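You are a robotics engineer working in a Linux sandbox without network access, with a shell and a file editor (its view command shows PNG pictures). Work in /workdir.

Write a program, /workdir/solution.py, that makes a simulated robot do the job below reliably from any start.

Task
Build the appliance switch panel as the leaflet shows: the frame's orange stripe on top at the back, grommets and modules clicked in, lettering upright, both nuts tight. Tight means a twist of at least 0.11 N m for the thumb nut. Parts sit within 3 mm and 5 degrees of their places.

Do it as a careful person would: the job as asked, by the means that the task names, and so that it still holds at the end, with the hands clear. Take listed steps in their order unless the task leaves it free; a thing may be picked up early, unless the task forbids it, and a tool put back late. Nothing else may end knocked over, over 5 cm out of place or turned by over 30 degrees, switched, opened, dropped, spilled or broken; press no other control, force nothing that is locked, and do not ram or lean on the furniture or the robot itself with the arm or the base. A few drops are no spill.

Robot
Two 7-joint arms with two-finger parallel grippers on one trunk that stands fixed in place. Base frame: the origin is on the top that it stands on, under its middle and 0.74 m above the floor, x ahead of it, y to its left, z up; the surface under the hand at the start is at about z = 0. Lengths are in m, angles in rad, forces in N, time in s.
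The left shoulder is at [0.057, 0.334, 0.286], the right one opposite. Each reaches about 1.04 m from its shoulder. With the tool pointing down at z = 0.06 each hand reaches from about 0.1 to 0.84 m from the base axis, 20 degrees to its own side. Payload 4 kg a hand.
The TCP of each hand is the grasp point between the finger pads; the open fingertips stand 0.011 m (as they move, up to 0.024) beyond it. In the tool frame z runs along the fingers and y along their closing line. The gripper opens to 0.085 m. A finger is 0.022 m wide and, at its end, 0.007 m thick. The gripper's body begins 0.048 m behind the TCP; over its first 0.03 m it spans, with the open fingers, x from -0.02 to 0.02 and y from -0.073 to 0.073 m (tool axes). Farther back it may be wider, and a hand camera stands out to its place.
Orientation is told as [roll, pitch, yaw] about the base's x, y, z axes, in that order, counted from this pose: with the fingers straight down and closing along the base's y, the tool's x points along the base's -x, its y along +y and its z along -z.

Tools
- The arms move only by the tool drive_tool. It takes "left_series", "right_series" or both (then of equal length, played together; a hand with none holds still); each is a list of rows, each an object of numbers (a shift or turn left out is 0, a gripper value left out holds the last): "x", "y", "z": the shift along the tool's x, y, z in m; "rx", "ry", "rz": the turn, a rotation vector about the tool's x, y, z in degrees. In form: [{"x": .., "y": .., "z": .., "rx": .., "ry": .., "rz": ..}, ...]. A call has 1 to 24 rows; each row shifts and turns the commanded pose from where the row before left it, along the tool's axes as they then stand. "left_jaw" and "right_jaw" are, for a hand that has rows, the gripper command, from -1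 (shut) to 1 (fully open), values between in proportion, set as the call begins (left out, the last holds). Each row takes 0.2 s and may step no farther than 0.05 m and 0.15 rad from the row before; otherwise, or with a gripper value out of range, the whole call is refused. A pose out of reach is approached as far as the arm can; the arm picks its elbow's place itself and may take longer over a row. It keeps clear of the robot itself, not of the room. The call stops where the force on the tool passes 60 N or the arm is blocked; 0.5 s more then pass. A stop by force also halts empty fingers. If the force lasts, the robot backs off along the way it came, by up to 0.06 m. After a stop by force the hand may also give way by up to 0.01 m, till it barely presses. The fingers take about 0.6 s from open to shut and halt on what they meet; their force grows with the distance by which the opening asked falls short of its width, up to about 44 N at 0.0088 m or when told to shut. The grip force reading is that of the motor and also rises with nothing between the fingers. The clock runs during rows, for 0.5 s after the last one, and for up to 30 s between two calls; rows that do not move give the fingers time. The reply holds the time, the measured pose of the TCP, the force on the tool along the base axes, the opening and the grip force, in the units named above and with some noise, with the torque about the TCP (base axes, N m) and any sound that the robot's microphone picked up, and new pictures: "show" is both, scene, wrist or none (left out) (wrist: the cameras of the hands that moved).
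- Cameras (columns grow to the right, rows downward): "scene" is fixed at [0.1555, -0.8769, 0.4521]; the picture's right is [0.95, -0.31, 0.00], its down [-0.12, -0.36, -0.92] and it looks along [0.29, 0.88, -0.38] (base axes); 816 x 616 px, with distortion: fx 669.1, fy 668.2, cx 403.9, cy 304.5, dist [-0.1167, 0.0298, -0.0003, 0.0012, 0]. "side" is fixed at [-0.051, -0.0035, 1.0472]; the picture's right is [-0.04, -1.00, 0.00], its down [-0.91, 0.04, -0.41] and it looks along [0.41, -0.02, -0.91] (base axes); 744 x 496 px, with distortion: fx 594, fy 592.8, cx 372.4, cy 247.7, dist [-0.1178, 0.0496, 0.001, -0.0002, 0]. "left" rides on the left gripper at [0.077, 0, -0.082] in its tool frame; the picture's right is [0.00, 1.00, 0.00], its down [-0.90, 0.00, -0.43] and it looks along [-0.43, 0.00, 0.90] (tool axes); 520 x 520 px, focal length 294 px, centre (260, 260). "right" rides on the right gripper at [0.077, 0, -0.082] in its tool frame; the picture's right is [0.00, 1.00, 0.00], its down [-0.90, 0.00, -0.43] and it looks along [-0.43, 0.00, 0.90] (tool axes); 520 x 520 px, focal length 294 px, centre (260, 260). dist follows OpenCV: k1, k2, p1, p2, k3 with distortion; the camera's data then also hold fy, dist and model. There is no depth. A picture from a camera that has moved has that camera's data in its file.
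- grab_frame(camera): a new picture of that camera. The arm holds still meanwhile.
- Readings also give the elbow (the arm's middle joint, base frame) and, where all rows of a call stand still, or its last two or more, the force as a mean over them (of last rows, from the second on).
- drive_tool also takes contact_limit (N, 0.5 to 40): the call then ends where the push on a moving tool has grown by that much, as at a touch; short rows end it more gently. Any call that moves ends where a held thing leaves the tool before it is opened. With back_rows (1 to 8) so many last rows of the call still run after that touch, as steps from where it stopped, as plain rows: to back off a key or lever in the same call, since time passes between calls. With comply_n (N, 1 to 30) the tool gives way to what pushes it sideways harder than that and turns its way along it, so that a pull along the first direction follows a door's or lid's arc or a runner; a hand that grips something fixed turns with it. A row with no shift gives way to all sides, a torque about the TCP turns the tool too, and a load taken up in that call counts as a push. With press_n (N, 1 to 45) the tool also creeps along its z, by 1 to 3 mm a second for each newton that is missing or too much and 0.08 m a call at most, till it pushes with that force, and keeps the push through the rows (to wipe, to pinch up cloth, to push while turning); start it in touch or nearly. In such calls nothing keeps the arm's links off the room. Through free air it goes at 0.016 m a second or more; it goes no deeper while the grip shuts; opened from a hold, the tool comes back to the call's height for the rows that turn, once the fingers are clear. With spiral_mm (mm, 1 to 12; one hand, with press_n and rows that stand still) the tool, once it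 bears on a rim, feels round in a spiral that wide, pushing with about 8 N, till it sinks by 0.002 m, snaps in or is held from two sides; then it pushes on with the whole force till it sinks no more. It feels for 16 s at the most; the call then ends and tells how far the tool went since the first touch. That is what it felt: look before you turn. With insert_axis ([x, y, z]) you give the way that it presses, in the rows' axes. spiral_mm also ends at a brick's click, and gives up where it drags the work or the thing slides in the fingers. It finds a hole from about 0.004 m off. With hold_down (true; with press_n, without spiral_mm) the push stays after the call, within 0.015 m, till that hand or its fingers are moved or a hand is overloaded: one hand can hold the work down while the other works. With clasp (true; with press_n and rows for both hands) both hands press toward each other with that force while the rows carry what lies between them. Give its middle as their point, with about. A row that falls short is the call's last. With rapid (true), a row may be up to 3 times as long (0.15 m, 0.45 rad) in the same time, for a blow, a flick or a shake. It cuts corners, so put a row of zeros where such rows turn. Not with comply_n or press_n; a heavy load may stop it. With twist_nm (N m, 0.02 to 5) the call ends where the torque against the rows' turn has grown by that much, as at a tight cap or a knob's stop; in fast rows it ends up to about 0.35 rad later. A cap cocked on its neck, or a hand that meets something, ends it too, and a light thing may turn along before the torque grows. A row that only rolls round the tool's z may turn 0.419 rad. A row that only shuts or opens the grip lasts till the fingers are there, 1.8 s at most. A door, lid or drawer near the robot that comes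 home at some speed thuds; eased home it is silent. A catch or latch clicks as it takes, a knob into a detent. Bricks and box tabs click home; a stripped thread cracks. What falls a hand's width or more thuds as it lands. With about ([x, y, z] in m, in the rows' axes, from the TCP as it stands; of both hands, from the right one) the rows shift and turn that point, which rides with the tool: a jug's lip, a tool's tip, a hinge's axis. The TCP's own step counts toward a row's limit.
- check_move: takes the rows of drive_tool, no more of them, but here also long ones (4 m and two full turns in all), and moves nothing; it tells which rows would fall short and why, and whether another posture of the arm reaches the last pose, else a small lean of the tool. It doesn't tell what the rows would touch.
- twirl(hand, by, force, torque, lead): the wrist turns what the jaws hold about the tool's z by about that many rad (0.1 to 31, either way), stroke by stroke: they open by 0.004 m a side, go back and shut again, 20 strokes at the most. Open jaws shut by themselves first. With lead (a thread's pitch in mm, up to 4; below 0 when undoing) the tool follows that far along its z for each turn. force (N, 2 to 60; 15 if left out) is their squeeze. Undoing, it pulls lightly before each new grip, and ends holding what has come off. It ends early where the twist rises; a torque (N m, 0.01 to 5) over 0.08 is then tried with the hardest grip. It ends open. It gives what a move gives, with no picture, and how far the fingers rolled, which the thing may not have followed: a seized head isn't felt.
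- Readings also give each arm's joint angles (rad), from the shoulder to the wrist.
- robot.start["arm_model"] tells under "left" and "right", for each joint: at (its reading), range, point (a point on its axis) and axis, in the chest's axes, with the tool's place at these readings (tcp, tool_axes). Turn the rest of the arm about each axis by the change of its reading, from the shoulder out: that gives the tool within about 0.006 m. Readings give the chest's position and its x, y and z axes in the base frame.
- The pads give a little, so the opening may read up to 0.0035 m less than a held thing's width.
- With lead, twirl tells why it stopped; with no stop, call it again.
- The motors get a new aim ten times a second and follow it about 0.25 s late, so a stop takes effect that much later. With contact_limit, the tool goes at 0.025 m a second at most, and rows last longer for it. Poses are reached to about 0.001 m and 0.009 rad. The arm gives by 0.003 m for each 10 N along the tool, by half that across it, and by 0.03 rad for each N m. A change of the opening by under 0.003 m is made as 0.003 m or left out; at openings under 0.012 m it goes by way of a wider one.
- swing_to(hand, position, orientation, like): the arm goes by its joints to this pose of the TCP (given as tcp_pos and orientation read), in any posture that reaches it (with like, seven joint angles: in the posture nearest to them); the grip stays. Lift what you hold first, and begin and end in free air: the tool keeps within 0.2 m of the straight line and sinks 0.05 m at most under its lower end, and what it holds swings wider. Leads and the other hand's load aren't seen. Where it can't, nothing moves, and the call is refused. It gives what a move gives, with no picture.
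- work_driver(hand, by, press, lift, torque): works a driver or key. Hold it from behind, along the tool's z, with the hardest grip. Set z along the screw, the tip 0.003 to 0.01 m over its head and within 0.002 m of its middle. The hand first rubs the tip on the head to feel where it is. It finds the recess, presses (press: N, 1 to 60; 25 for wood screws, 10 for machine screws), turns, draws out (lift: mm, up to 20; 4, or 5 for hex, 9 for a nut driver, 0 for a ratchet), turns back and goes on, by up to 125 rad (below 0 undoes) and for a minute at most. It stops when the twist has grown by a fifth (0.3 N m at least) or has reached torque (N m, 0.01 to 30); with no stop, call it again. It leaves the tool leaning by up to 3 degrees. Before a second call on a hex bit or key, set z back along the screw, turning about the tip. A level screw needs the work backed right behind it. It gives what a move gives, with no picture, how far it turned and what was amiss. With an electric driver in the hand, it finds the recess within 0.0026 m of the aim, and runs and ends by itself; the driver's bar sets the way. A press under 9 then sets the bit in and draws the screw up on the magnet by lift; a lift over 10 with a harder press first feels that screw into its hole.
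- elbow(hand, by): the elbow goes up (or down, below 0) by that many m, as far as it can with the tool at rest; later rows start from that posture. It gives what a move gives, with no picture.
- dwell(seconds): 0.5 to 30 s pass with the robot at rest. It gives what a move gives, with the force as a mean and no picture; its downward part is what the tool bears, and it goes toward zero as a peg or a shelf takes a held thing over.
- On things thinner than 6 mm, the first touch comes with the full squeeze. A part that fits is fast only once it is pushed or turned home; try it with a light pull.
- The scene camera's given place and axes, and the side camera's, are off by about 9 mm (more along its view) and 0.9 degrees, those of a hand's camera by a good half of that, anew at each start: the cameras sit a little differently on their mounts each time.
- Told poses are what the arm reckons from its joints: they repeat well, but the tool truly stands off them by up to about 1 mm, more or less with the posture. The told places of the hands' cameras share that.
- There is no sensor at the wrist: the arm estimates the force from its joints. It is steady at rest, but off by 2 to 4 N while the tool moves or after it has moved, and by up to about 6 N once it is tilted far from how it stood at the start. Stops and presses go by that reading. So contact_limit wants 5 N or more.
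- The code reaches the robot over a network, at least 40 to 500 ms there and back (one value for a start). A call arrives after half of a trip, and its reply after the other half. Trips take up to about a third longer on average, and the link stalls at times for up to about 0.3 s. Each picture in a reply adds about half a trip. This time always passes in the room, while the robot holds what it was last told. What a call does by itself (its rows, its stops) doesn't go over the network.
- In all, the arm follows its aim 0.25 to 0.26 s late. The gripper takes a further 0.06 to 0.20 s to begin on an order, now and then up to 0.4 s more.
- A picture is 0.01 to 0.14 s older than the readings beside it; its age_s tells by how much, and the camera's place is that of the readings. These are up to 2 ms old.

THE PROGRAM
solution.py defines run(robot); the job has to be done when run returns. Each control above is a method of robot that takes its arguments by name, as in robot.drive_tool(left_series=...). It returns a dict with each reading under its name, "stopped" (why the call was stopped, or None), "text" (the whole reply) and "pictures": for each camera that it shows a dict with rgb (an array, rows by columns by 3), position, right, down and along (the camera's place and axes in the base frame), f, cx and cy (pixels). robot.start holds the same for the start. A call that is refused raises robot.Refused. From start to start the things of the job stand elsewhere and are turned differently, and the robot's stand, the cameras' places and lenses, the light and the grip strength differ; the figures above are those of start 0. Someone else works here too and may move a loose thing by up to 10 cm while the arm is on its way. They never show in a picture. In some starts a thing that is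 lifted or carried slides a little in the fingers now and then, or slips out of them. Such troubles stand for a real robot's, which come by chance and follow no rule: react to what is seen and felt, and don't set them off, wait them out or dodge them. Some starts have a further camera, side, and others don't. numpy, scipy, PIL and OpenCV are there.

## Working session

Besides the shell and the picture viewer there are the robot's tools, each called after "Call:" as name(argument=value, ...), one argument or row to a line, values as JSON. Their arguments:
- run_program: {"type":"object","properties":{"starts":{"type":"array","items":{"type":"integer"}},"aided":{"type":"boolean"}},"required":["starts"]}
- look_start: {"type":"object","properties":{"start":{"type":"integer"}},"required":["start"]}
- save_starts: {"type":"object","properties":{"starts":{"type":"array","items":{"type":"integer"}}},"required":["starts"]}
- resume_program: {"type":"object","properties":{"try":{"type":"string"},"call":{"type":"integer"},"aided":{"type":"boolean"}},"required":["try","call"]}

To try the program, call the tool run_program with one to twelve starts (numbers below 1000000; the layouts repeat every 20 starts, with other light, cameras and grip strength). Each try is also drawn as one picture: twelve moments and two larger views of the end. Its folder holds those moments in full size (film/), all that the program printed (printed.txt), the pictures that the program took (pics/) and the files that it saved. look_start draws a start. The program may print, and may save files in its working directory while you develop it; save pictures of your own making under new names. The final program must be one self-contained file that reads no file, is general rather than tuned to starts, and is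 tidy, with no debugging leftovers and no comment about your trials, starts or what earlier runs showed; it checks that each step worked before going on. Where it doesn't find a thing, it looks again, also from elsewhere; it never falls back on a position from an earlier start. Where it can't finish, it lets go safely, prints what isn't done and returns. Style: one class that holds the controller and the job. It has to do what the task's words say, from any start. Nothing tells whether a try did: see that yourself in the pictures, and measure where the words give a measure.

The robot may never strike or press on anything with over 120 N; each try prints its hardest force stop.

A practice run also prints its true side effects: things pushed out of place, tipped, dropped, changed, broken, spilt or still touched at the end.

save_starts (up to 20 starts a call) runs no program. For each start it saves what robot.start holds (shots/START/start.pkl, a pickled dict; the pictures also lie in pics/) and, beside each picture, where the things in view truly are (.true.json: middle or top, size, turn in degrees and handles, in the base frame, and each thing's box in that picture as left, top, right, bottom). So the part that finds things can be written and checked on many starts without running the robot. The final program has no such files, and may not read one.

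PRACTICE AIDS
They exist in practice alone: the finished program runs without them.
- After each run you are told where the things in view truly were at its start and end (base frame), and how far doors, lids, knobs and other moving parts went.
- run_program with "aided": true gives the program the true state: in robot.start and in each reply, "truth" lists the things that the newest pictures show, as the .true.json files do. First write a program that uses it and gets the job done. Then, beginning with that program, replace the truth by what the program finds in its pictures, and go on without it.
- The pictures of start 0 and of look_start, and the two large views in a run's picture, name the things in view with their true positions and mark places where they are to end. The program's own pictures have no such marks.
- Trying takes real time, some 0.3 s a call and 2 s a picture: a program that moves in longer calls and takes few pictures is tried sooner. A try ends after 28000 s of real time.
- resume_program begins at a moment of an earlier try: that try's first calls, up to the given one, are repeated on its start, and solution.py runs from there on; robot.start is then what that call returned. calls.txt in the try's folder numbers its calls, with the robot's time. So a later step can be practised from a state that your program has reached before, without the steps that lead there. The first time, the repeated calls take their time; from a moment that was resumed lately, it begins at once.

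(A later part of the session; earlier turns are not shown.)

```bash
cd /workdir; cat src/5_*.py src/6_*.py
```

```text
class Setback(Exception):
    """A step went wrong and may be tried again."""


class PanelBuilder:
    """Holds the controller of both arms, what is known of the bench, and the job."""

    def __init__(self, robot):
        self.robot, self.reading, self.heard = robot, robot.start, ''
        self.arms = {hand: arm_of(robot.start, hand) for hand in HANDS}
        self.told_mount = {hand: inverse(self.tool(hand)) @ self.told_camera(robot.start['pictures'][hand])
                           for hand in HANDS}
        self.mount, self.panel, self.bench_tint = dict(self.told_mount), {}, {}
        self.fixtures = np.vstack([MAST] + [boxes(pose(arm.shoulder), [(-48, 48, -48, 48, -arm.shoulder[2], 50)])
                                            for arm in self.arms.values()])
        self.wall, self.leaflet = boxes(pose(), []), boxes(pose(), [])
        self.free = np.zeros(BENCH_GRID.shape[:2], bool)
        self.parts, self.fitted, self.held, self.lost = [], [], None, None
        self.rests, self.refused, self.parked = [], [], set()
        self.shifts = {hand: cycle((0, 0.5, -0.3, 0.25)) for hand in HANDS}

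    # ------------------------------------------------------------ readings

    def tool(self, hand):
        axes = Rotation.from_euler('xyz', self.reading[hand + '_orientation']).as_matrix() @ np.diag([-1, 1, -1])
        return pose(1000 * np.array(self.reading[hand + '_tcp_pos']), axes)

    def gap(self, hand):
        return 1000 * self.reading[hand + '_gripper_width']

    def stance(self, hand):
        return stance(self.arms[hand], np.array(self.reading[hand + '_joint angles']))

    def roll(self, hand):
        return self.arms[hand].senses[6] * self.reading[hand + '_joint angles'][6]

    @staticmethod
    def told_camera(picture):
        axes = np.stack([picture['right'], picture['down'], picture['along']], 1)
        return pose(1000 * np.array(picture['position']), Rotation.from_matrix(axes).as_matrix())

    def note(self, reply):
        """Keeps the readings and sounds of a reply, and gives why its call was stopped."""
        self.reading = reply
        self.heard += str(reply.get('heard') or '')
        return reply['stopped']

    # ------------------------------------------------------------ room and reach

    def obstacles(self, but=None):
        """All that stands on the bench."""
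        known = [self.room_of(part) for part in self.parts + self.fitted if part is not but]
        return np.vstack([self.fixtures, self.leaflet] + known)

    @staticmethod
    def room_of(part):
        return boxes(part.where, SHAPES[part.kind].span)

    def load(self, tool):
        """The room that the held part takes with the hand in a pose."""
        return boxes(tool @ inverse(self.held.grip), SHAPES[self.held.kind].pieces) if self.held else boxes(tool, [])

    def body(self, tool, gap):
        return np.vstack([hand_boxes(tool, gap), self.load(tool)])

    def other_arm(self, hand):
        """The room that the arm takes which is not this hand's."""
        other = HANDS[hand == 'left']
        return np.vstack([link_boxes(*self.stance(other).joints), hand_boxes(self.tool(other), self.gap(other))])

    def leeway(self, joints, body, other):
        """The room that an arm has to spare toward the mast, the wall, the leaflet and the other arm."""
        middles = np.linspace(joints[:2], joints[1:], 14).reshape(-1, 3)
        gaps = distances(middles, np.vstack([MAST, self.wall, self.leaflet])).min(1).reshape(-1, 2) - LINK_RADII
        return min(gaps.min() - 12, clearance(np.vstack([link_boxes(*joints), body]), other) - 12)

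    def has_room(self, hand, where):
        """Whether an arm has room for a pose of its hand, once the other one is parked."""
        upper_arm = boxes(pose(self.arms[HANDS[hand == 'left']].shoulder), [(-70, 70, -70, 70, 0, UPPER_ARM)])
        return self.leeway(posture(self.arms[hand], where).joints, hand_boxes(where, WIDEST), upper_arm) > 4

    def strain(self, hand, where):
        """How awkward a pose is for an arm: 0 at ease, inf out of reach."""
        arm = posture(self.arms[hand], where)
        if not (NEAREST <= arm.reach <= FARTHEST and arm.bend < 1.95 and abs(arm.roll) < 2.97):
            return np.inf
        if any(one == hand and within(where, failed, 30, 0.3) for one, failed in self.refused):
            return 40
        return (max(290 - arm.reach, arm.reach - 640, 0) / 40 + max(0.45 - arm.bend, arm.bend - 1.75, 0) * 6
                + max(abs(arm.roll) - 2.6, 0) * 4)

    # ------------------------------------------------------------ routes

    def paths(self, hand, goal, gap):
        """Yields free ways for a hand up, round and down to a pose: direct ones first, then with the arm drawn in."""
        arm, start, room = self.arms[hand], self.tool(hand), np.vstack([self.obstacles(), self.wall])
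        rolls = self.roll(hand), posture(arm, goal).roll
        change = rolls[1] - rolls[0]
        for laps, widest in product((0, -np.sign(change)), (None, 420, 300, 190)):
            for height in (58, 108, 160, 220, 285):
                ends = [lifted(where, max(height - lowest(self.body(where, gap)), 0)) for where in (start, goal)]
                first, last = (to_polar(arm, where) for where in ends)
                last[3] = first[3] + change + wrapped(last[3] - first[3] - change) + 2 * np.pi * laps
                drawn = [(min(end[0], widest), end[1], height + 50, end[3] - roll + np.clip(roll, -2, 2), 0, 0)
                         for end, roll in zip((first, last), rolls) if widest]
                stops = [first, *drawn, last]
                across = [where for pair in zip(stops, stops[1:]) for where in arc(arm, *pair)]
                bodies = (self.body(where, gap) for where in ends[:1] + across[:-1])
                if keeps_clear(min(lowest(body) - 25, clearance(body, room) - 12) for body in bodies):
                    yield [ends[0], *across[:-1], across[-1] if apart(ends[1], goal)[0] > 20 else goal, goal]
                    break

    def rehearse(self, hand, path):
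        """Follows a path with the arm's model, and gives its legs, or None where the arm would not get through.

        A leg is a run of poses, and may end in a swing that brings a drifting arm back to its plain stance.
        """
        arm, other, room = self.arms[hand], self.other_arm(hand), np.vstack([self.obstacles(), self.wall])
        stances, legs = [self.stance(hand)], [Record(poses=[], swing=None)]

        def is_free(now):
            body = self.body(now.tool, self.gap(hand))
            return min(lowest(body) - 25, clearance(body, room) - 15, self.leeway(now.joints, body, other)) > 0

        steps = steps_along(self.tool(hand), path)
        for where in steps:
            last, plain = stances[-1], plain_stance(arm, where)
            now = tracked(arm, last, where)
            drift = np.abs(plain.angles - now.angles)
            if drift[:6].max() > 0.6 and drift.max() < 3.3 and plain.spare > 0.05 and where is not steps[-1]:
                between = [stance(arm, angles) for angles in np.linspace(last.angles, plain.angles, int(5 * drift.max()))]
                if all(is_free(one) and apart(one.tool, where)[0] < 130 for one in between):
                    stances.append(plain)
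                    legs[-1].swing = plain
                    legs.append(Record(poses=[], swing=None))
                    continue
            if now.spare < -0.3 or np.abs(now.angles - last.angles).max() > 1.1 or apart(now.tool, where)[0] > 3:
                return None
            stances.append(now)
            legs[-1].poses.append(where)
        margins = (self.leeway(now.joints, self.body(now.tool, WIDEST), other) for now in stances)
        return legs if stances[-1].spare > 0.02 and keeps_clear(margins) else None

    def reaches(self, hand, path):
        """Asks the robot whether a hand can follow a path from where it is."""
        start = self.tool(hand)
        steps = steps_along(start, path or [start])
        rows = rows_along(start, steps[::-1][::len(steps) // 24 + 1][::-1])
        try:
            return 'fall short' not in self.robot.check_move(**{hand + '_series': rows})['text']
        except self.robot.Refused:
            return True

    # ------------------------------------------------------------ moves

    def play(self, hand, rows, gap=None, **options):
        """Plays rows, in as many calls as they need, and gives why they were stopped."""
        if gap is not None:
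            options[hand + '_jaw'] = float(np.clip(2 * gap / WIDEST - 1, -1, 1))
        for first in range(0, len(rows), 24):
            stopped = self.note(self.robot.drive_tool(**options, **{hand + '_series': rows[first:first + 24]}))
            self.check_load()
            if stopped:
                break
        return self.reading['stopped']

    def rows_to(self, hand, path):
        return rows_along(self.tool(hand), steps_along(self.tool(hand), path))

    def follow(self, hand, path, gap=None, **options):
        return self.play(hand, self.rows_to(hand, path), gap, **options)

    def rise(self, hand, height):
        self.follow(hand, [lifted(self.tool(hand), height)])

    def settle(self, hand, goal, tolerance=0.4):
        """Corrects the hand's pose until it reads as a goal nearby."""
        for _ in range(3):
            distance, angle = apart(self.tool(hand), goal)
            if distance < tolerance and angle < 0.02 * tolerance:
                break
            self.play(hand, self.rows_to(hand, [goal]) + [STILL])

    def set_gap(self, hand, gap):
        self.play(hand, [STILL] * 3, gap)

    def swing(self, hand, goal):
        """Takes an arm by its joints to a stance, and gives why that was stopped."""
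        orientation = Rotation.from_matrix(goal.tool[:3, :3] @ np.diag([-1, 1, -1])).as_euler('xyz')
        try:
            self.note(self.robot.swing_to(hand=hand, position=(goal.tool[:3, 3] / 1000).tolist(),
                                          orientation=orientation.tolist(), like=goal.angles.tolist()))
        except self.robot.Refused:
            return None
        self.check_load()
        return self.reading['stopped']

    def travel(self, hand, goal, gap=None):
        """Takes a hand through free air to a pose, with the other one out of the way. Tells whether it got there."""
        self.park(HANDS[hand == 'left'])
        self.parked.discard(hand)
        arrived = self.cross(hand, goal, gap)
        if not arrived:
            self.refused.append((hand, goal))
        return arrived

    def cross(self, hand, goal, gap=None):
        """Takes a hand to a pose by the first route that works, and plans anew where a later leg of it does not."""
        for _ in range(3):
            routes = (self.rehearse(hand, path) for path in self.paths(hand, goal, max(self.gap(hand), gap or 0)))
            legs = next((legs for legs in routes if legs and self.reaches(hand, legs[0].poses)), None)
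            if not legs:
                return False
            for leg in legs:
                if leg is not legs[0] and not self.reaches(hand, leg.poses):
                    break
                if leg.poses and self.follow(hand, leg.poses, gap) or leg.swing and self.swing(hand, leg.swing):
                    return False
            distance, angle = apart(self.tool(hand), goal)
            if distance < 12 and angle < 0.06:
                return True
        return False

    def parking_places(self, hand):
        """Poses of a hand on its own side that are well clear of the wall; none while the wall's place is unknown."""
        arm, roll = self.arms[hand], np.clip(self.roll(hand), -2, 2)
        places = [from_polar(arm, (370, angle * arm.side, 220, roll, 0, 0)) for angle in (1.5, 2.0, 2.4)]
        return [where for where in places
                if len(self.wall) and clearance(hand_boxes(where, WIDEST), self.wall, 100) > 90]

    def park(self, hand):
        if hand not in self.parked and any(self.cross(hand, where) for where in self.parking_places(hand)):
            self.parked.add(hand)

    def check_load(self):
        part = self.held
        if part and (self.gap(part.hand) < part.width - 6 or 'left the tool' in (self.reading['stopped'] or '')):
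            self.lose(part, self.tool(part.hand))
            raise Setback(f'the {part.kind} slipped out of the fingers')

    # ------------------------------------------------------------ looking

    def photo(self, hand):
        """A view from a hand's camera, with the hand at rest."""
        self.play(hand, [STILL], show='wrist')
        picture = self.reading['pictures'][hand]
        axes = self.told_camera(picture)[:3, :3] @ self.told_mount[hand][:3, :3].T
        return self.develop(hand, picture['rgb'], picture['f'], pose(self.tool(hand)[:3, 3], axes), self.gap(hand))

    def develop(self, hand, rgb, focal, tool, gap):
        """Makes a view of a picture: what the fingers hide in it, and its colours beside the bench's."""
        view = Record(hand=hand, rgb=np.float32(rgb), focal=focal, centre=(np.array(rgb.shape[1::-1]) - 1) / 2,
                      tool=tool, camera=tool @ self.mount[hand], likeness={}, blockers=np.zeros((0, 5, 3)))
        view.hidden = footprint(view, hand_boxes(tool, gap)[:7], 3 if hand in self.panel else 25)
        view.tints = tints(view.rgb)
        pixels, depth = project(view, BENCH_GRID[60:156:2, 45:255:2].reshape(-1, 3))
        covered = view.hidden | footprint(view, np.vstack([self.obstacles(), self.load(tool)]), 4)
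        sample = pick_from(view.tints, pixels[(depth > 1) & ~pick_from(covered, pixels, True)])
        if len(sample) > 150:
            self.bench_tint[hand] = np.median(sample, 0)
        view.bench = self.bench_tint.setdefault(hand, np.median(view.tints, (0, 1)))
        return view

    def viewpoint(self, hand, target, distance, heading, lean):
        """The hand's pose that puts a point in the part of the picture that is clear of the fingers."""
        axes = hand_axes(heading, lean)
        return pose(target - axes @ moved(self.mount[hand], distance * unit(np.array([0, -0.2, 1]))), axes)

    def look(self, hand, target, distance, headings, leans=(-0.23, -0.5, 0.1, -0.8)):
        """A view of a point from the best of some headings and leans, or None where none can be reached."""
        room, here = np.vstack([self.obstacles(), self.wall]), self.tool(hand)
        choices = []
        for rank, lean in enumerate(leans):
            for heading in headings:
                where = self.viewpoint(hand, target, distance, heading, lean)
                choices.append((self.strain(hand, where) + 1.5 * rank + 0.2 * apart(here, where)[1], where))
        choices.sort(key=lambda choice: choice[0])
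        fitting = [where for cost, where in choices if cost < 40 and self.has_room(hand, where)
                   and min(clearance(hand_boxes(where, WIDEST), room), lowest(hand_boxes(where, WIDEST))) > 20]
        for where in fitting[:3]:
            if self.travel(hand, where, WIDEST):
                return self.photo(hand)
        return None

    def find_box(self):
        """Finds the box from high above, and gives its pose with y toward the leaflet."""
        for hand, x, y in (('right', 340, 0), ('right', 300, -150), ('left', 300, 150), ('right', 450, -100)):
            target = np.array([x, y, 0.0])
            view = self.look(hand, target, 440, (QUARTER, -QUARTER, np.pi))
            best = view and max(candidates(view, 'box', target, spread=220), key=lambda found: found.edges)
            if best and best.edges > 0.55 and best.match > 0.5 and best.shown > 0.7:
                return facing_leaflet(levelled(best.where))
        raise RuntimeError('the box was not found')

    def look_round(self, hand, target, nearer=0):
        """Views of a point from all round, from other sides than the last time."""
        outward, side = bearing(target - self.arms[hand].shoulder), self.arms[hand].side
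        views, shift = [], next(self.shifts[hand])
        for offset, lean, distance in ROUND_TOUR:
            headings = outward - side * offset + shift + np.array([0, 0.4, -0.4])
            views.append(self.look(hand, target, distance - nearer, headings, (lean, lean / 2, -0.23)))
        return [view for view in views if view]

    def calibrate(self, hand, panel):
        """Views the box from all round, and fits its pose together with the seat of the hand's camera."""
        views = self.look_round(hand, panel[:3, 3] + 25 * Z)
        if not self.fit_mount(hand, views, panel):
            return []
        return [self.develop(hand, view.rgb, view.focal, view.tool, WIDEST) for view in views]

    def fit_mount(self, hand, views, panel):
        model = SHAPES['box']
        if len(views) < 3:
            return False
        found = [[box for height in (-8, 0, 8) for box in candidates(view, 'box', panel[:3, 3] + height * Z, spread=35)]
                 for view in views]

        def best_along(axis):
            return [max(some, key=lambda box: box.edges * (abs(box.where[:3, 0] @ axis) > 0.95)) for some in found]

        best = max(map(best_along, panel[:3, :2].T), key=lambda some: sum(box.edges for box in some))
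        panel = facing_leaflet(levelled(max(best, key=lambda box: box.edges).where))
        sightings = [(view, project(view, moved(facing_leaflet(box.where), model.corners))[0])
                     for view, box in zip(views, best) if box.edges > 0.5 and abs(box.where[:3, 0] @ panel[:3, 0]) > 0.95]
        if len(sightings) < 3:
            return False
        scales = np.array([[0.002, 0.002, 0.05, 10, 10, 0.4], [0.015, 0.015, 0.015, 6, 6, 8]])

        def misfit(twists):
            corners = moved(nudged(panel, twists[:6] * scales[0]), model.corners)
            errors = [twists]
            for view, pixels in sightings:
                view.camera = view.tool @ self.mount[hand] @ nudged(np.eye(4), twists[6:] * scales[1])
                errors.append((project(view, corners)[0] - pixels).ravel() / 8)
            return np.concatenate(errors)

        twists = least_squares(misfit, np.zeros(12)).x
        misfit(twists)
        views = [view for view, _ in sightings]
        panel = align(views, model, nudged(panel, twists[:6] * scales[0]), np.diag(scales[0]),
                      (3, 2, 1.5, 1, 1), np.diag(scales[1]))
        if np.median([edge_support(view, model, panel) for view in views]) < 0.55:
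            return False
        self.panel[hand], self.mount[hand] = panel, inverse(views[0].tool) @ views[0].camera
        return True
```

```bash
cd /workdir; cat src/7_*.py
```

```text
    # ------------------------------------------------------------ the map of the bench

    def survey(self):
        """Finds the box, calibrates both cameras on it and finds the parts."""
        panel = self.find_box()
        standing, views = self.fixtures, []
        self.furnish(standing, panel, 0, 80)
        for hand in HANDS[::-1]:
            some = self.calibrate(hand, panel) or self.calibrate(hand, panel)
            if not some:
                raise RuntimeError(f'the {hand} camera could not be matched with the box')
            views += some
        self.furnish(standing, self.panel['left'], self.leaflet_middle(views), 6)
        for view in views:
            self.observe(view)
        self.search(lambda: not any(map(self.missing, KEY_PAINT)))

    def furnish(self, standing, panel, middle, margin):
        """Puts the box, the leaflet and the wall on the map."""
        half = LEAFLET_WIDTH / 2 + margin
        self.fixtures, self.wall = np.vstack([standing, boxes(panel, BOX_ROOM)]), boxes(panel, WALL)
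        self.leaflet = boxes(panel @ SLOPE, [(middle - half, middle + half, 0, 150, 0, 330)])

    def leaflet_middle(self, views):
        """How far to the right of the box the leaflet stands."""
        xs = np.arange(-320, 321, 2.0)
        points = np.stack(np.meshgrid(xs, 0, np.arange(6, 90, 4.0), indexing='ij'), 3)[:, 0]
        paper = np.zeros(len(xs))
        for view in views:
            pixels, depth = project(view, moved(self.panel[view.hand] @ SLOPE, points))
            printed = np.maximum(likeness(view, WHITE), likeness(view, BRASS)) - likeness(view, BENCH)
            paper += (pick_from(printed * ~view.hidden, pixels) * (depth > 1)).sum(1)
        span = LEAFLET_WIDTH // 2 + 1
        return xs[np.convolve(paper, np.ones(span), 'valid').argmax() + span // 2]

    def missing(self, kind):
        """How many parts of a kind are neither fitted, nor held, nor on the map."""
        known = self.parts + self.fitted + [self.held] * bool(self.held)
        return sum(step[0] == kind for step in STEPS) - sum(part.kind == kind for part in known)

    def hands_for(self, target):
        """Both hands, the one first that has a point at the handier distance."""
        return sorted(HANDS, key=lambda hand: abs(np.linalg.norm(target - self.arms[hand].shoulder) - 400))

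    def sweep(self, found, targets, distance, headings):
        """Looks at points of the bench until a condition is met, and tells whether it is."""
        for target in targets:
            for hand in self.hands_for(target):
                if found():
                    return True
                view = self.look(hand, target, distance, bearing(self.panel[hand][:3, 0]) + np.array(headings))
                if view:
                    self.observe(view)
                    break
        return found()

    def lookouts(self):
        return list(moved(self.panel['left'], np.array(LOOKOUTS)))

    def search(self, found):
        """Looks over the bench, then once more from other sides, until a condition is met."""
        return any(self.sweep(found, self.lookouts(), *sweep) for sweep in SWEEPS)

    def recover(self, kind, spot):
        """Looks for a part that is not on the map: where it last was, all over the bench, and on top of other things."""
        def found():
            return self.missing(kind) <= 0

        centre = self.panel['left'][:3, 3]
        plates = [centre] + [part.where[:3, 3] * (1, 1, 0) for part in self.parts if part.kind in OUTLINES]
        for sweep in SWEEPS:
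            mistaken = [part.where[:3, 3] * (1, 1, 0) for part in self.parts
                        if part.kind in look_alikes(kind) and self.missing(part.kind) < 0]
            if (self.sweep(found, mistaken, 200, sweep[1])
                    or np.linalg.norm(spot - centre) > 130 and self.sweep(found, [spot], *sweep)
                    or self.hunt(kind, spot) or self.sweep(found, [spot] + self.lookouts(), *sweep)
                    or any(self.hunt(kind, at) for at in plates if np.linalg.norm(spot - at) > 100)):
                return
        raise RuntimeError(f'the {kind} was not found')

    def hunt(self, kind, spot):
        """Looks from all round for a part that may lie on other things and at any slant. Tells whether it is found."""
        tours = (self.look_round(hand, spot + 50 * Z, 45) for hand in self.hands_for(spot))
        views = next((views for views in tours if len(views) > 2), [])
        if not views:
            return False
        best = best_of(self.triangulate(views, kind, where) for where in self.hunches(views, kind, spot))
        if best.score > 0.3 and kind not in OUTLINES:
            best = best_of([best] + [self.triangulate(views, kind, where) for where in tumbled(kind, best.found[0].where)])
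        if best.score > 0.47:
            part = self.new_part(best.found[0], perched=True)
            for view, found in zip(best.views, best.found):
                found.where = part.where
                self.identify(view, part, found)
        return self.missing(kind) <= 0

    def perches(self, view, kind):
        """Points on top of other things at which a view may show a part."""
        room, size = self.obstacles(), SHAPES[kind].radius
        tops = room[:, 0, 2] + half_heights(room)
        alike = [part for part in self.parts + self.fitted if KEY_PAINT[part.kind] == KEY_PAINT[kind]]
        taken = footprint(view, np.vstack([self.leaflet] + [self.room_of(part) for part in alike]))
        for level in np.unique(np.rint(np.r_[0, tops[tops < 95]] / 6) * 6):
            for at in seeds(view, kind, level, taken)[:3]:
                if level == 0 or distances(at[None], room[np.abs(tops - level) <= 3]).min() < size:
                    yield at
        # A nut does not stand out from the cover by its colour.
        for cover in [part for part in alike if part.kind == 'cover' and view.camera[2, 2] < -0.93]:
            for x, y in product(np.linspace(-62, 62, 7), repeat=2):
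                yield moved(cover.where, np.array([x, y, SHAPES['cover'].span[2, 1]]))

    def hunches(self, views, kind, spot):
        """The poses that a stray part may have: in a seat of its kind, or near a spot on top of something."""
        seats = [self.panel[views[0].hand] @ pose(at) for one, at in STEPS if one == kind]
        found = [lifted(seat @ spin, height) for seat, spin, height in product(seats, (np.eye(4), HALF_TURN), (0, 5))]
        for view in views:
            for at in self.perches(view, kind):
                if np.linalg.norm((at - spot)[:2]) < 170:
                    for rests in ([FLAT],) if kind in OUTLINES else (RESTS[family(kind)], SLANTS):
                        found += [where for where in guesses(view, kind, at, rests)[:5] if self.is_free(kind, where)
                                  and not any(within(where, other, 4, 0.2) for other in found)]
        return found

    def is_free(self, kind, where):
        """Whether no known thing is where a part would be in a pose."""
        known = [boxes(part.where, SHAPES[part.kind].pieces) for part in self.parts + self.fitted]
        walls = boxes(self.panel['left'], BOX_WALLS)
        return kind in OUTLINES or clearance(core_of(kind, where), np.vstack([walls] + known)) > 0

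    def triangulate(self, views, kind, where):
        """A part fitted freely to several views at once, and how well it explains them."""
        views = [self.unblocked(view, kind, where) for view in views]
        where = align(views, SHAPES[kind], where, ASKEW, (6, 4, 3, 2, 1.5, 1, 1))
        found = [appraise(view, kind, where) for view in views]
        shown, edges, match = np.transpose([(one.shown, one.edges, one.match) for one in found])
        score = shown @ (edges + 0.5 * np.minimum(match - 0.7, 0)) / max(shown.sum(), 1.5)
        return Record(views=views, found=found, score=score * self.is_free(kind, where))

    def forget(self, part):
        self.parts = [other for other in self.parts if other is not part]

    def lose(self, part, where):
        """Notes that a part has to be looked for, beginning at a pose."""
        self.forget(part)
        self.held, self.lost = None, Record(kind=part.kind, spot=where[:3, 3] * (1, 1, 0))

    def observe(self, view, but=None):
        """Brings the map up to date with a view."""
        for part in [part for part in self.parts if part is not but]:
            self.review(view, part)
        for kind in KEY_PAINT:
            if any(self.missing(other) > 0 for other in look_alikes(kind)):
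                self.discover(view, kind)
        pixels, depth = project(view, BENCH_GRID)
        self.free |= (pick_from(likeness(view, BENCH) * ~view.hidden, pixels) > 0.6) & (depth > 1) & (depth < 450)

    def unblocked(self, view, kind, where, but=None):
        """A view that is aware of all the things in front of a part."""
        return behind(view, np.vstack([self.obstacles(but), self.load(view.tool)]), SHAPES[kind], where)

    def review(self, view, part, closely=False):
        """Checks a part of the map against a view, and tells whether it was seen."""
        model = SHAPES[part.kind]
        middle = moved(part.where, model.middle)
        pixel, depth = project(view, middle)
        if not 60 < depth < 430 or np.abs(pixel - view.centre).max() > view.centre[0]:
            return False
        view = self.unblocked(view, part.kind, part.where, part)
        expected = appraise(view, part.kind, part.where)
        if expected.shown < (0.35 if part.kind in OUTLINES else 0.6):
            return False
        found = refit(view, part.kind, part.where)
        if part.perched:
            found.sound = found.edges > 0.42 and found.match > 0.35
        elif not found.sound or closely and part.kind not in OUTLINES:
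            at = middle * (1, 1, 0) + resting_level(part.kind) * Z
            others = [other for other in candidates(view, part.kind, at) if other.score > found.score + 0.03
                      and np.linalg.norm(other.middle - middle) < 0.8 * model.radius + 8 and other.shown > 0.5]
            found = best_of([found] + others)
        if not found.sound:
            part.doubts += (expected.shown > 0.8) * (2 if found.match < 0.4 and found.edges < 0.5 else 0.5)
            if part.doubts > 1:
                self.forget(part)
            return False
        distance, angle = apart(found.where, part.where)
        if found.depth < part.depth * 1.1 or closely or distance > 5 and found.shown > 0.85:
            part.where, part.depth = found.where, found.depth
            part.sense *= angle < 0.5
        part.doubts = 0
        self.identify(view, part, found)
        return True

    def discover(self, view, kind):
        """Adds the parts of a kind that a view shows and the map lacks."""
        taken = footprint(view, np.vstack([self.obstacles(), self.load(view.tool)]), 1)
        for at in seeds(view, kind, resting_level(kind), taken)[:2 if kind in OUTLINES else 6]:
            if project(view, at)[1] > 430 or np.linalg.norm(at - self.panel[view.hand][:3, 3]) > 620:
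                continue
            clear = self.unblocked(view, kind, pose(at))
            found = best_of(candidates(clear, kind, at))
            if found and found.sound and found.shown > (0.7 if kind in OUTLINES else 0.8):
                clear_cut = kind not in ROUND or found.merit > ROUND_MERIT
                if clear_cut and clearance(core_of(kind, found.where), self.obstacles()) > 0:
                    self.identify(clear, self.new_part(found), found)

    def new_part(self, found, perched=False):
        self.parts.append(Record(kind=found.kind, where=found.where, depth=found.depth, perched=perched, doubts=0,
                                 sense=0, votes=dict.fromkeys(look_alikes(found.kind), 0) | {found.kind: 0.01}))
        return self.parts[-1]

    @staticmethod
    def identify(view, part, found):
        """Adds what a view says about a part's colour and about which way round it is."""
        weight = (150 / found.depth) ** 2
        if len(found.head) > 30:
            for kind in part.votes:
                like = pick_from(likeness(view, KEY_PAINT[kind]), found.head).mean()
                shiny = kind == 'fuse module' and dark_headed(view, found.where)
                part.votes['black rocker' if shiny else kind] += like * weight * min(len(found.head) / 400, 1)
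            part.kind = max(part.votes, key=part.votes.get)
        if part.kind in HANDED:
            same, other = (appraise(view, part.kind, where).score for where in (found.where, found.where @ HALF_TURN))
            part.sense += (same - other) * weight
            if part.sense < 0:
                part.where, part.sense = part.where @ HALF_TURN, -part.sense
```

```bash
cd /workdir; cat src/8_*.py
```

```text
    # ------------------------------------------------------------ planning

    def crowding(self, hand, tool, width, room):
        """How cramped the way down to a pose is for the open hand: 0 with room to spare, inf where it is blocked."""
        if lowest(hand_boxes(tool, width + PLAY)) < 0.3:
            return np.inf
        if not (self.has_room(hand, tool) and self.has_room(hand, lifted(tool, 75))):
            return np.inf
        least = min(clearance(hand_boxes(lifted(tool, height), width + PLAY), room, 8) for height in (0, 25, 50, 75))
        return (8 - least) * 0.4 if least > 1 else 20 - 4 * least if least > -3 else np.inf

    @staticmethod
    def hover(kind, tool):
        """The pose over a grip from which the part is looked at."""
        return lifted(tool, 110 if kind in OUTLINES else 75)

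    def approach(self, hand, kind, at, grip):
        """The easier way round for a held part to wait over its seat, as its strain, the turn and the hand's pose."""
        ways = []
        for spin in spins(kind):
            seated = self.panel[hand] @ pose(at) @ spin @ grip
            waiting = lifted(seated, (108 if kind == 'cover' else 97) - at[2])
            ways.append((self.strain(hand, seated) + self.strain(hand, waiting), spin, waiting))
        return min(ways, key=lambda way: way[0] + 0.1 * apart(way[2], self.tool(hand))[1])

    def plans(self, part, at, rough):
        """The ways to take up a part: to fit it at once, to stand it better first, or just to get it free.

        Their costs leave out the crowding and the place to set it down; the latter will cost no less than ahead.
        """
        kind, up, angles = part.kind, part.where[2, :3], [0]
        if kind in ROUND:
            angles = np.radians(range(0, 180, 30)) if abs(up[2]) > 0.93 else [bearing(up)]
        for angle in angles:
            where = part.where @ pose(axes=turn(angle * Z))
            grips = [('fit', *grip) for grip in seat_grips(kind) if up[2] > 0.93 and at]
            if kind not in OUTLINES:
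                grips += [('stand', *grip) for grip in waist_grips(kind, where)]
                grips += [('free', *grip) for grip in rough_grips(kind, where) if rough and angle == angles[0]]
            for aim, grip, width, cost in grips:
                tool = where @ grip
                ahead = 9 * (aim == 'stand' and not can_rest(kind, FLAT, grip, width))
                for hand in HANDS:
                    total = cost + self.strain(hand, tool) + self.strain(hand, self.hover(kind, tool))
                    total += 0.7 * (hand in self.parked) + (self.approach(hand, kind, at, grip)[0] if aim == 'fit' else 7)
                    if total < np.inf:
                        yield Record(part=part, hand=hand, aim=aim, grip=grip, width=width, tool=tool,
                                     cost=total, ahead=ahead)

    def best_plan(self, parts, at, rough=False):
        """The cheapest plan for any of some parts, or one of endless cost."""
        best = Record(cost=np.inf)
        plans = [plan for part in parts for plan in self.plans(part, at, rough)]
        for plan in sorted(plans, key=lambda plan: plan.cost + plan.ahead):
            if plan.cost + plan.ahead + 1 > best.cost:
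                break
            plan.cost += self.crowding(plan.hand, plan.tool, plan.width, self.obstacles(plan.part))
            if plan.cost + plan.ahead + 1 < best.cost:
                plan.cost += self.landing(plan.hand, plan.part, plan.grip, plan.width)[0] if plan.aim == 'stand' else 0
                best = min(best, plan, key=lambda plan: plan.cost)
        return best

    def choose(self, kind, at):
        """The next thing to take up for a step: a part of its kind, or one that is in the way of it."""
        known = self.parts
        wanted = [part for part in known if part.kind == kind]
        wanted = [part for part in wanted if part.perched] or wanted
        best = self.best_plan(wanted, at)
        for other in known if best.cost > 25 else []:
            if other.kind not in OUTLINES and any(0 < apart(other.where, part.where)[0] < 120 for part in wanted):
                self.parts = [part for part in known if part is not other]
                freed = self.best_plan([part for part in wanted if part is not other], at)
                self.parts = known
                clearing = self.best_plan([other], None) if freed.cost + 10 < best.cost else None
                if clearing and clearing.cost < 25:
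                    return clearing
        if best.cost > 35:
            best = self.best_plan(wanted, at, rough=True)
        if best.cost == np.inf:
            raise RuntimeError(f'no hand can take the {kind}')
        return best

    def spots(self, hand, part):
        """Clear places on the bench from which a hand can take a part straight down, each with its cost."""
        size = 31 if part.kind in OUTLINES else 13
        clear = cv2.erode(np.uint8(self.free), np.ones((size, size), np.uint8), borderValue=0)
        room, panel, found = self.obstacles(part), self.panel[hand][:3, 3], []
        posts = [0 * Z] + [arm.shoulder for arm in self.arms.values()]
        for spot in BENCH_GRID[::7, ::7][clear[::7, ::7] > 0]:
            if np.linalg.norm(spot - panel) < 400 and all(np.linalg.norm(spot - at) > 150 for at in self.rests):
                tool = pose(spot + 50 * Z, hand_axes(bearing(spot - self.arms[hand].shoulder) + QUARTER))
                cost = self.strain(hand, tool) + np.linalg.norm(spot - (panel + part.where[:3, 3]) / 2) / 300
                cost += sum(max(250 - np.hypot(*(spot - post)[:2]), 0) for post in posts) / 25
                spare = clearance(boxes(pose(spot), [(-2.8 * size, 2.8 * size) * 2 + (0, 150)]), room)
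                if cost < 9 and spare > 5:
                    found.append((cost + (30 - spare) / 40, spot))
        return sorted(found, key=lambda entry: entry[0])[:50]

    def landing(self, hand, part, grip, width):
        """The cost and the pose of the best way to set a part down, with the grip that is to follow in mind."""
        kind, room, spots, choices = part.kind, self.obstacles(part), self.spots(hand, part), []
        for down in {(side * x, side * y, z) for x, y, z in RESTS.get(family(kind), [FLAT]) for side in (1, -1)}:
            if down[2] > 0.5 or not can_rest(kind, down, grip, width):
                continue
            turned = [laid(SHAPES[kind], down, angle, np.zeros(3)) for angle in np.radians(range(0, 360, 20))]
            sequels = list(seat_grips(kind)) if down == FLAT else [
                sequel for sequel in waist_grips(kind, turned[0]) if can_rest(kind, FLAT, *sequel[:2])]
            for spot_cost, spot in spots:
                for where in (pose(spot) @ where for where in turned):
                    tool = where @ grip
                    cost = spot_cost + 9 * (down != FLAT) + 2 * (1 + tool[2, 2]) + self.strain(hand, tool)
                    if cost < np.inf:
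                        cost += self.strain(hand, lifted(tool, 60)) + 0.2 * apart(tool, part.where @ grip)[1]
                        choices.append((cost, where, sequels))
        best = np.inf, None
        for cost, where, sequels in sorted(choices, key=lambda choice: choice[0])[:500]:
            if cost + 1 > best[0]:
                break
            cost += self.prospect(where, sequels, room)
            if cost < best[0] and self.crowding(hand, where @ grip, width + 10, room) == 0:
                best = cost, where
        return best

    def prospect(self, where, grips, room):
        """The cost of the best of some grips on a part that lay in a pose."""
        ways = [(cost + self.strain(hand, where @ grip), hand, where @ grip, width)
                for grip, width, cost in grips for hand in HANDS]
        ways = sorted((way for way in ways if way[0] < 20), key=lambda way: way[0])[:2]
        return min((cost + self.crowding(*way, room) for cost, *way in ways), default=np.inf)

    # ------------------------------------------------------------ taking up and setting down

    def pick(self, plan, at):
        """Looks at a part from close by and takes it up, and gives what the grip is then good for."""
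        hand, part, kind = plan.hand, plan.part, plan.part.kind
        hover = self.hover(kind, plan.tool)

        def setback(reason):
            self.refused.append((hand, hover))
            return Setback(reason)

        if not self.travel(hand, hover, plan.width + PLAY):
            raise setback(f'the {hand} hand found no way to the {kind}')
        view = self.photo(hand)
        if not self.review(view, part, closely=True):
            self.lose(part, plan.tool)
            self.observe(view)
            raise setback(f'the {kind} was not where it had been seen')
        self.observe(view, but=part)
        alike = [other for other in self.plans(part, at, plan.aim == 'free') if within(other.tool, plan.tool, 25, 0.3)
                 and (other.hand, other.aim) == (hand, plan.aim) and abs(other.width - plan.width) < 4]
        plan = min(alike, key=lambda other: other.cost + 9 * apart(other.tool, plan.tool)[1] + other.ahead
                   + self.crowding(hand, other.tool, other.width, self.obstacles(part)), default=None)
        if part.kind != kind or not plan or self.crowding(hand, plan.tool, plan.width, self.obstacles(part)) == np.inf:
            raise Setback(f'the {kind} looked different from close by')
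        if not self.reaches(hand, [lifted(plan.tool, 45), plan.tool]):
            raise setback(f'the {hand} hand cannot reach down to the {kind}')
        if self.follow(hand, [lifted(plan.tool, 45)]) or self.follow(hand, [plan.tool], contact_limit=10):
            raise setback(f'the fingers met something on the way to the {kind}')
        self.settle(hand, plan.tool)
        self.set_gap(hand, 0)
        squarely = -4.5 < self.gap(hand) - plan.width < 2 and plan.aim != 'free'
        anyhow = self.gap(hand) > 9 and kind not in OUTLINES and (part.perched or plan.aim == 'free')
        if not (squarely or anyhow):
            self.set_gap(hand, max(self.gap(hand), plan.width) + PLAY)
            if part.perched:
                self.lose(part, plan.tool)
            raise Setback(f'the fingers did not close on the {kind} as they should')
        self.forget(part)
        if kind in OUTLINES and not part.perched:
            self.rests.append(part.where[:3, 3])
        self.held, part.hand, part.grip = part, hand, plan.grip
        part.width = plan.width if squarely else self.gap(hand)
        return plan.aim if squarely else 'free'

    def inspect(self):
        """Looks how the held part sits between the pads, and gives the view."""
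        part = self.held
        view = self.photo(part.hand)
        model, where = SHAPES[part.kind], view.tool @ inverse(part.grip)
        firm = pad_freedom(view.tool, where, part.width)
        # The outline of a grommet is too round to tell a tilt by.
        loose = firm * np.array([[1.5], [0.3 if part.kind == 'grommet' else 4], [1], [3], [1.2], [3]])

        def support(where):
            return edge_support(view, model, where)

        best = align([view], model, where, firm, (3, 2, 1.5, 1, 1))
        tried = [align([view], model, where, loose, (5, 3, 2))]
        if support(best) < 0.62:
            tried += [align([view], model, nudged(where, (0, tilt, 0, across, 0, along) @ loose), loose, (5, 3, 2))
                      for tilt in (0, -3, 3, -6, 6) for across in (0, -1.5, 1.5) for along in (0, -3, 3, 6)]
        slid = align([view], model, max(tried, key=support), loose, (2, 1.5, 1, 1))
        if support(slid) > support(best) + 0.09:
            best = slid
        found = appraise(view, part.kind, best)
        if found.edges > 0.4:
            part.where = best
            self.identify(view, part, found)
            part.grip = inverse(part.where) @ view.tool
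        return view

    def set_down(self):
        """Sets the held part down on a clear place, as well as its grip allows."""
        part, hand = self.held, self.held.hand
        for _ in range(5):
            where = self.landing(hand, part, part.grip, part.width)[1]
            if where is None:
                break
            if not self.travel(hand, lifted(where @ part.grip, 60)):
                continue
            view = self.inspect()
            self.observe(view)
            where = min((where, where @ HALF_TURN), key=lambda where: apart(where @ part.grip, view.tool)[1])
            goal = where @ part.grip
            if lowest(hand_boxes(goal, part.width)) < 0:
                continue
            if clearance(self.body(goal, part.width + PLAY), self.obstacles()) < 3 or not self.reaches(hand, [goal]):
                self.refused.append((hand, view.tool))
                continue
            self.touch_down(goal)
            part.where, part.perched, part.depth, part.doubts = where, False, np.inf, 0
            self.parts.append(part)
            return
        self.let_go()

    def let_go(self):
        """Lowers the held part to the bench as it hangs, and leaves it to settle and be found again."""
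        part, hand = self.held, self.held.hand
        heading = split_axes(self.tool(hand)[:3, :3])[1]
        goals = [pose(spot, hand_axes(heading + spin)) for _, spot in self.spots(hand, part)[:20:4] for spin in (0, 2, -2)]
        goals = [lifted(goal, 1.5 - lowest(self.body(goal, part.width))) for goal in goals]
        for goal in goals:
            if self.crowding(hand, goal, part.width, self.obstacles()) < 2 and self.travel(hand, lifted(goal, 60)):
                self.touch_down(goal)
                self.lose(part, goal)
                return
        raise RuntimeError(f'no place was found to set the {part.kind} down')

    def touch_down(self, goal):
        hand = self.held.hand
        if not self.follow(hand, [lifted(goal, 12)], contact_limit=15):
            self.follow(hand, [lifted(goal, -1.5)], contact_limit=8)
        self.release(60)

    def release(self, height):
        part, self.held = self.held, None
        self.set_gap(part.hand, part.width + 7)
        self.rise(part.hand, height)
```

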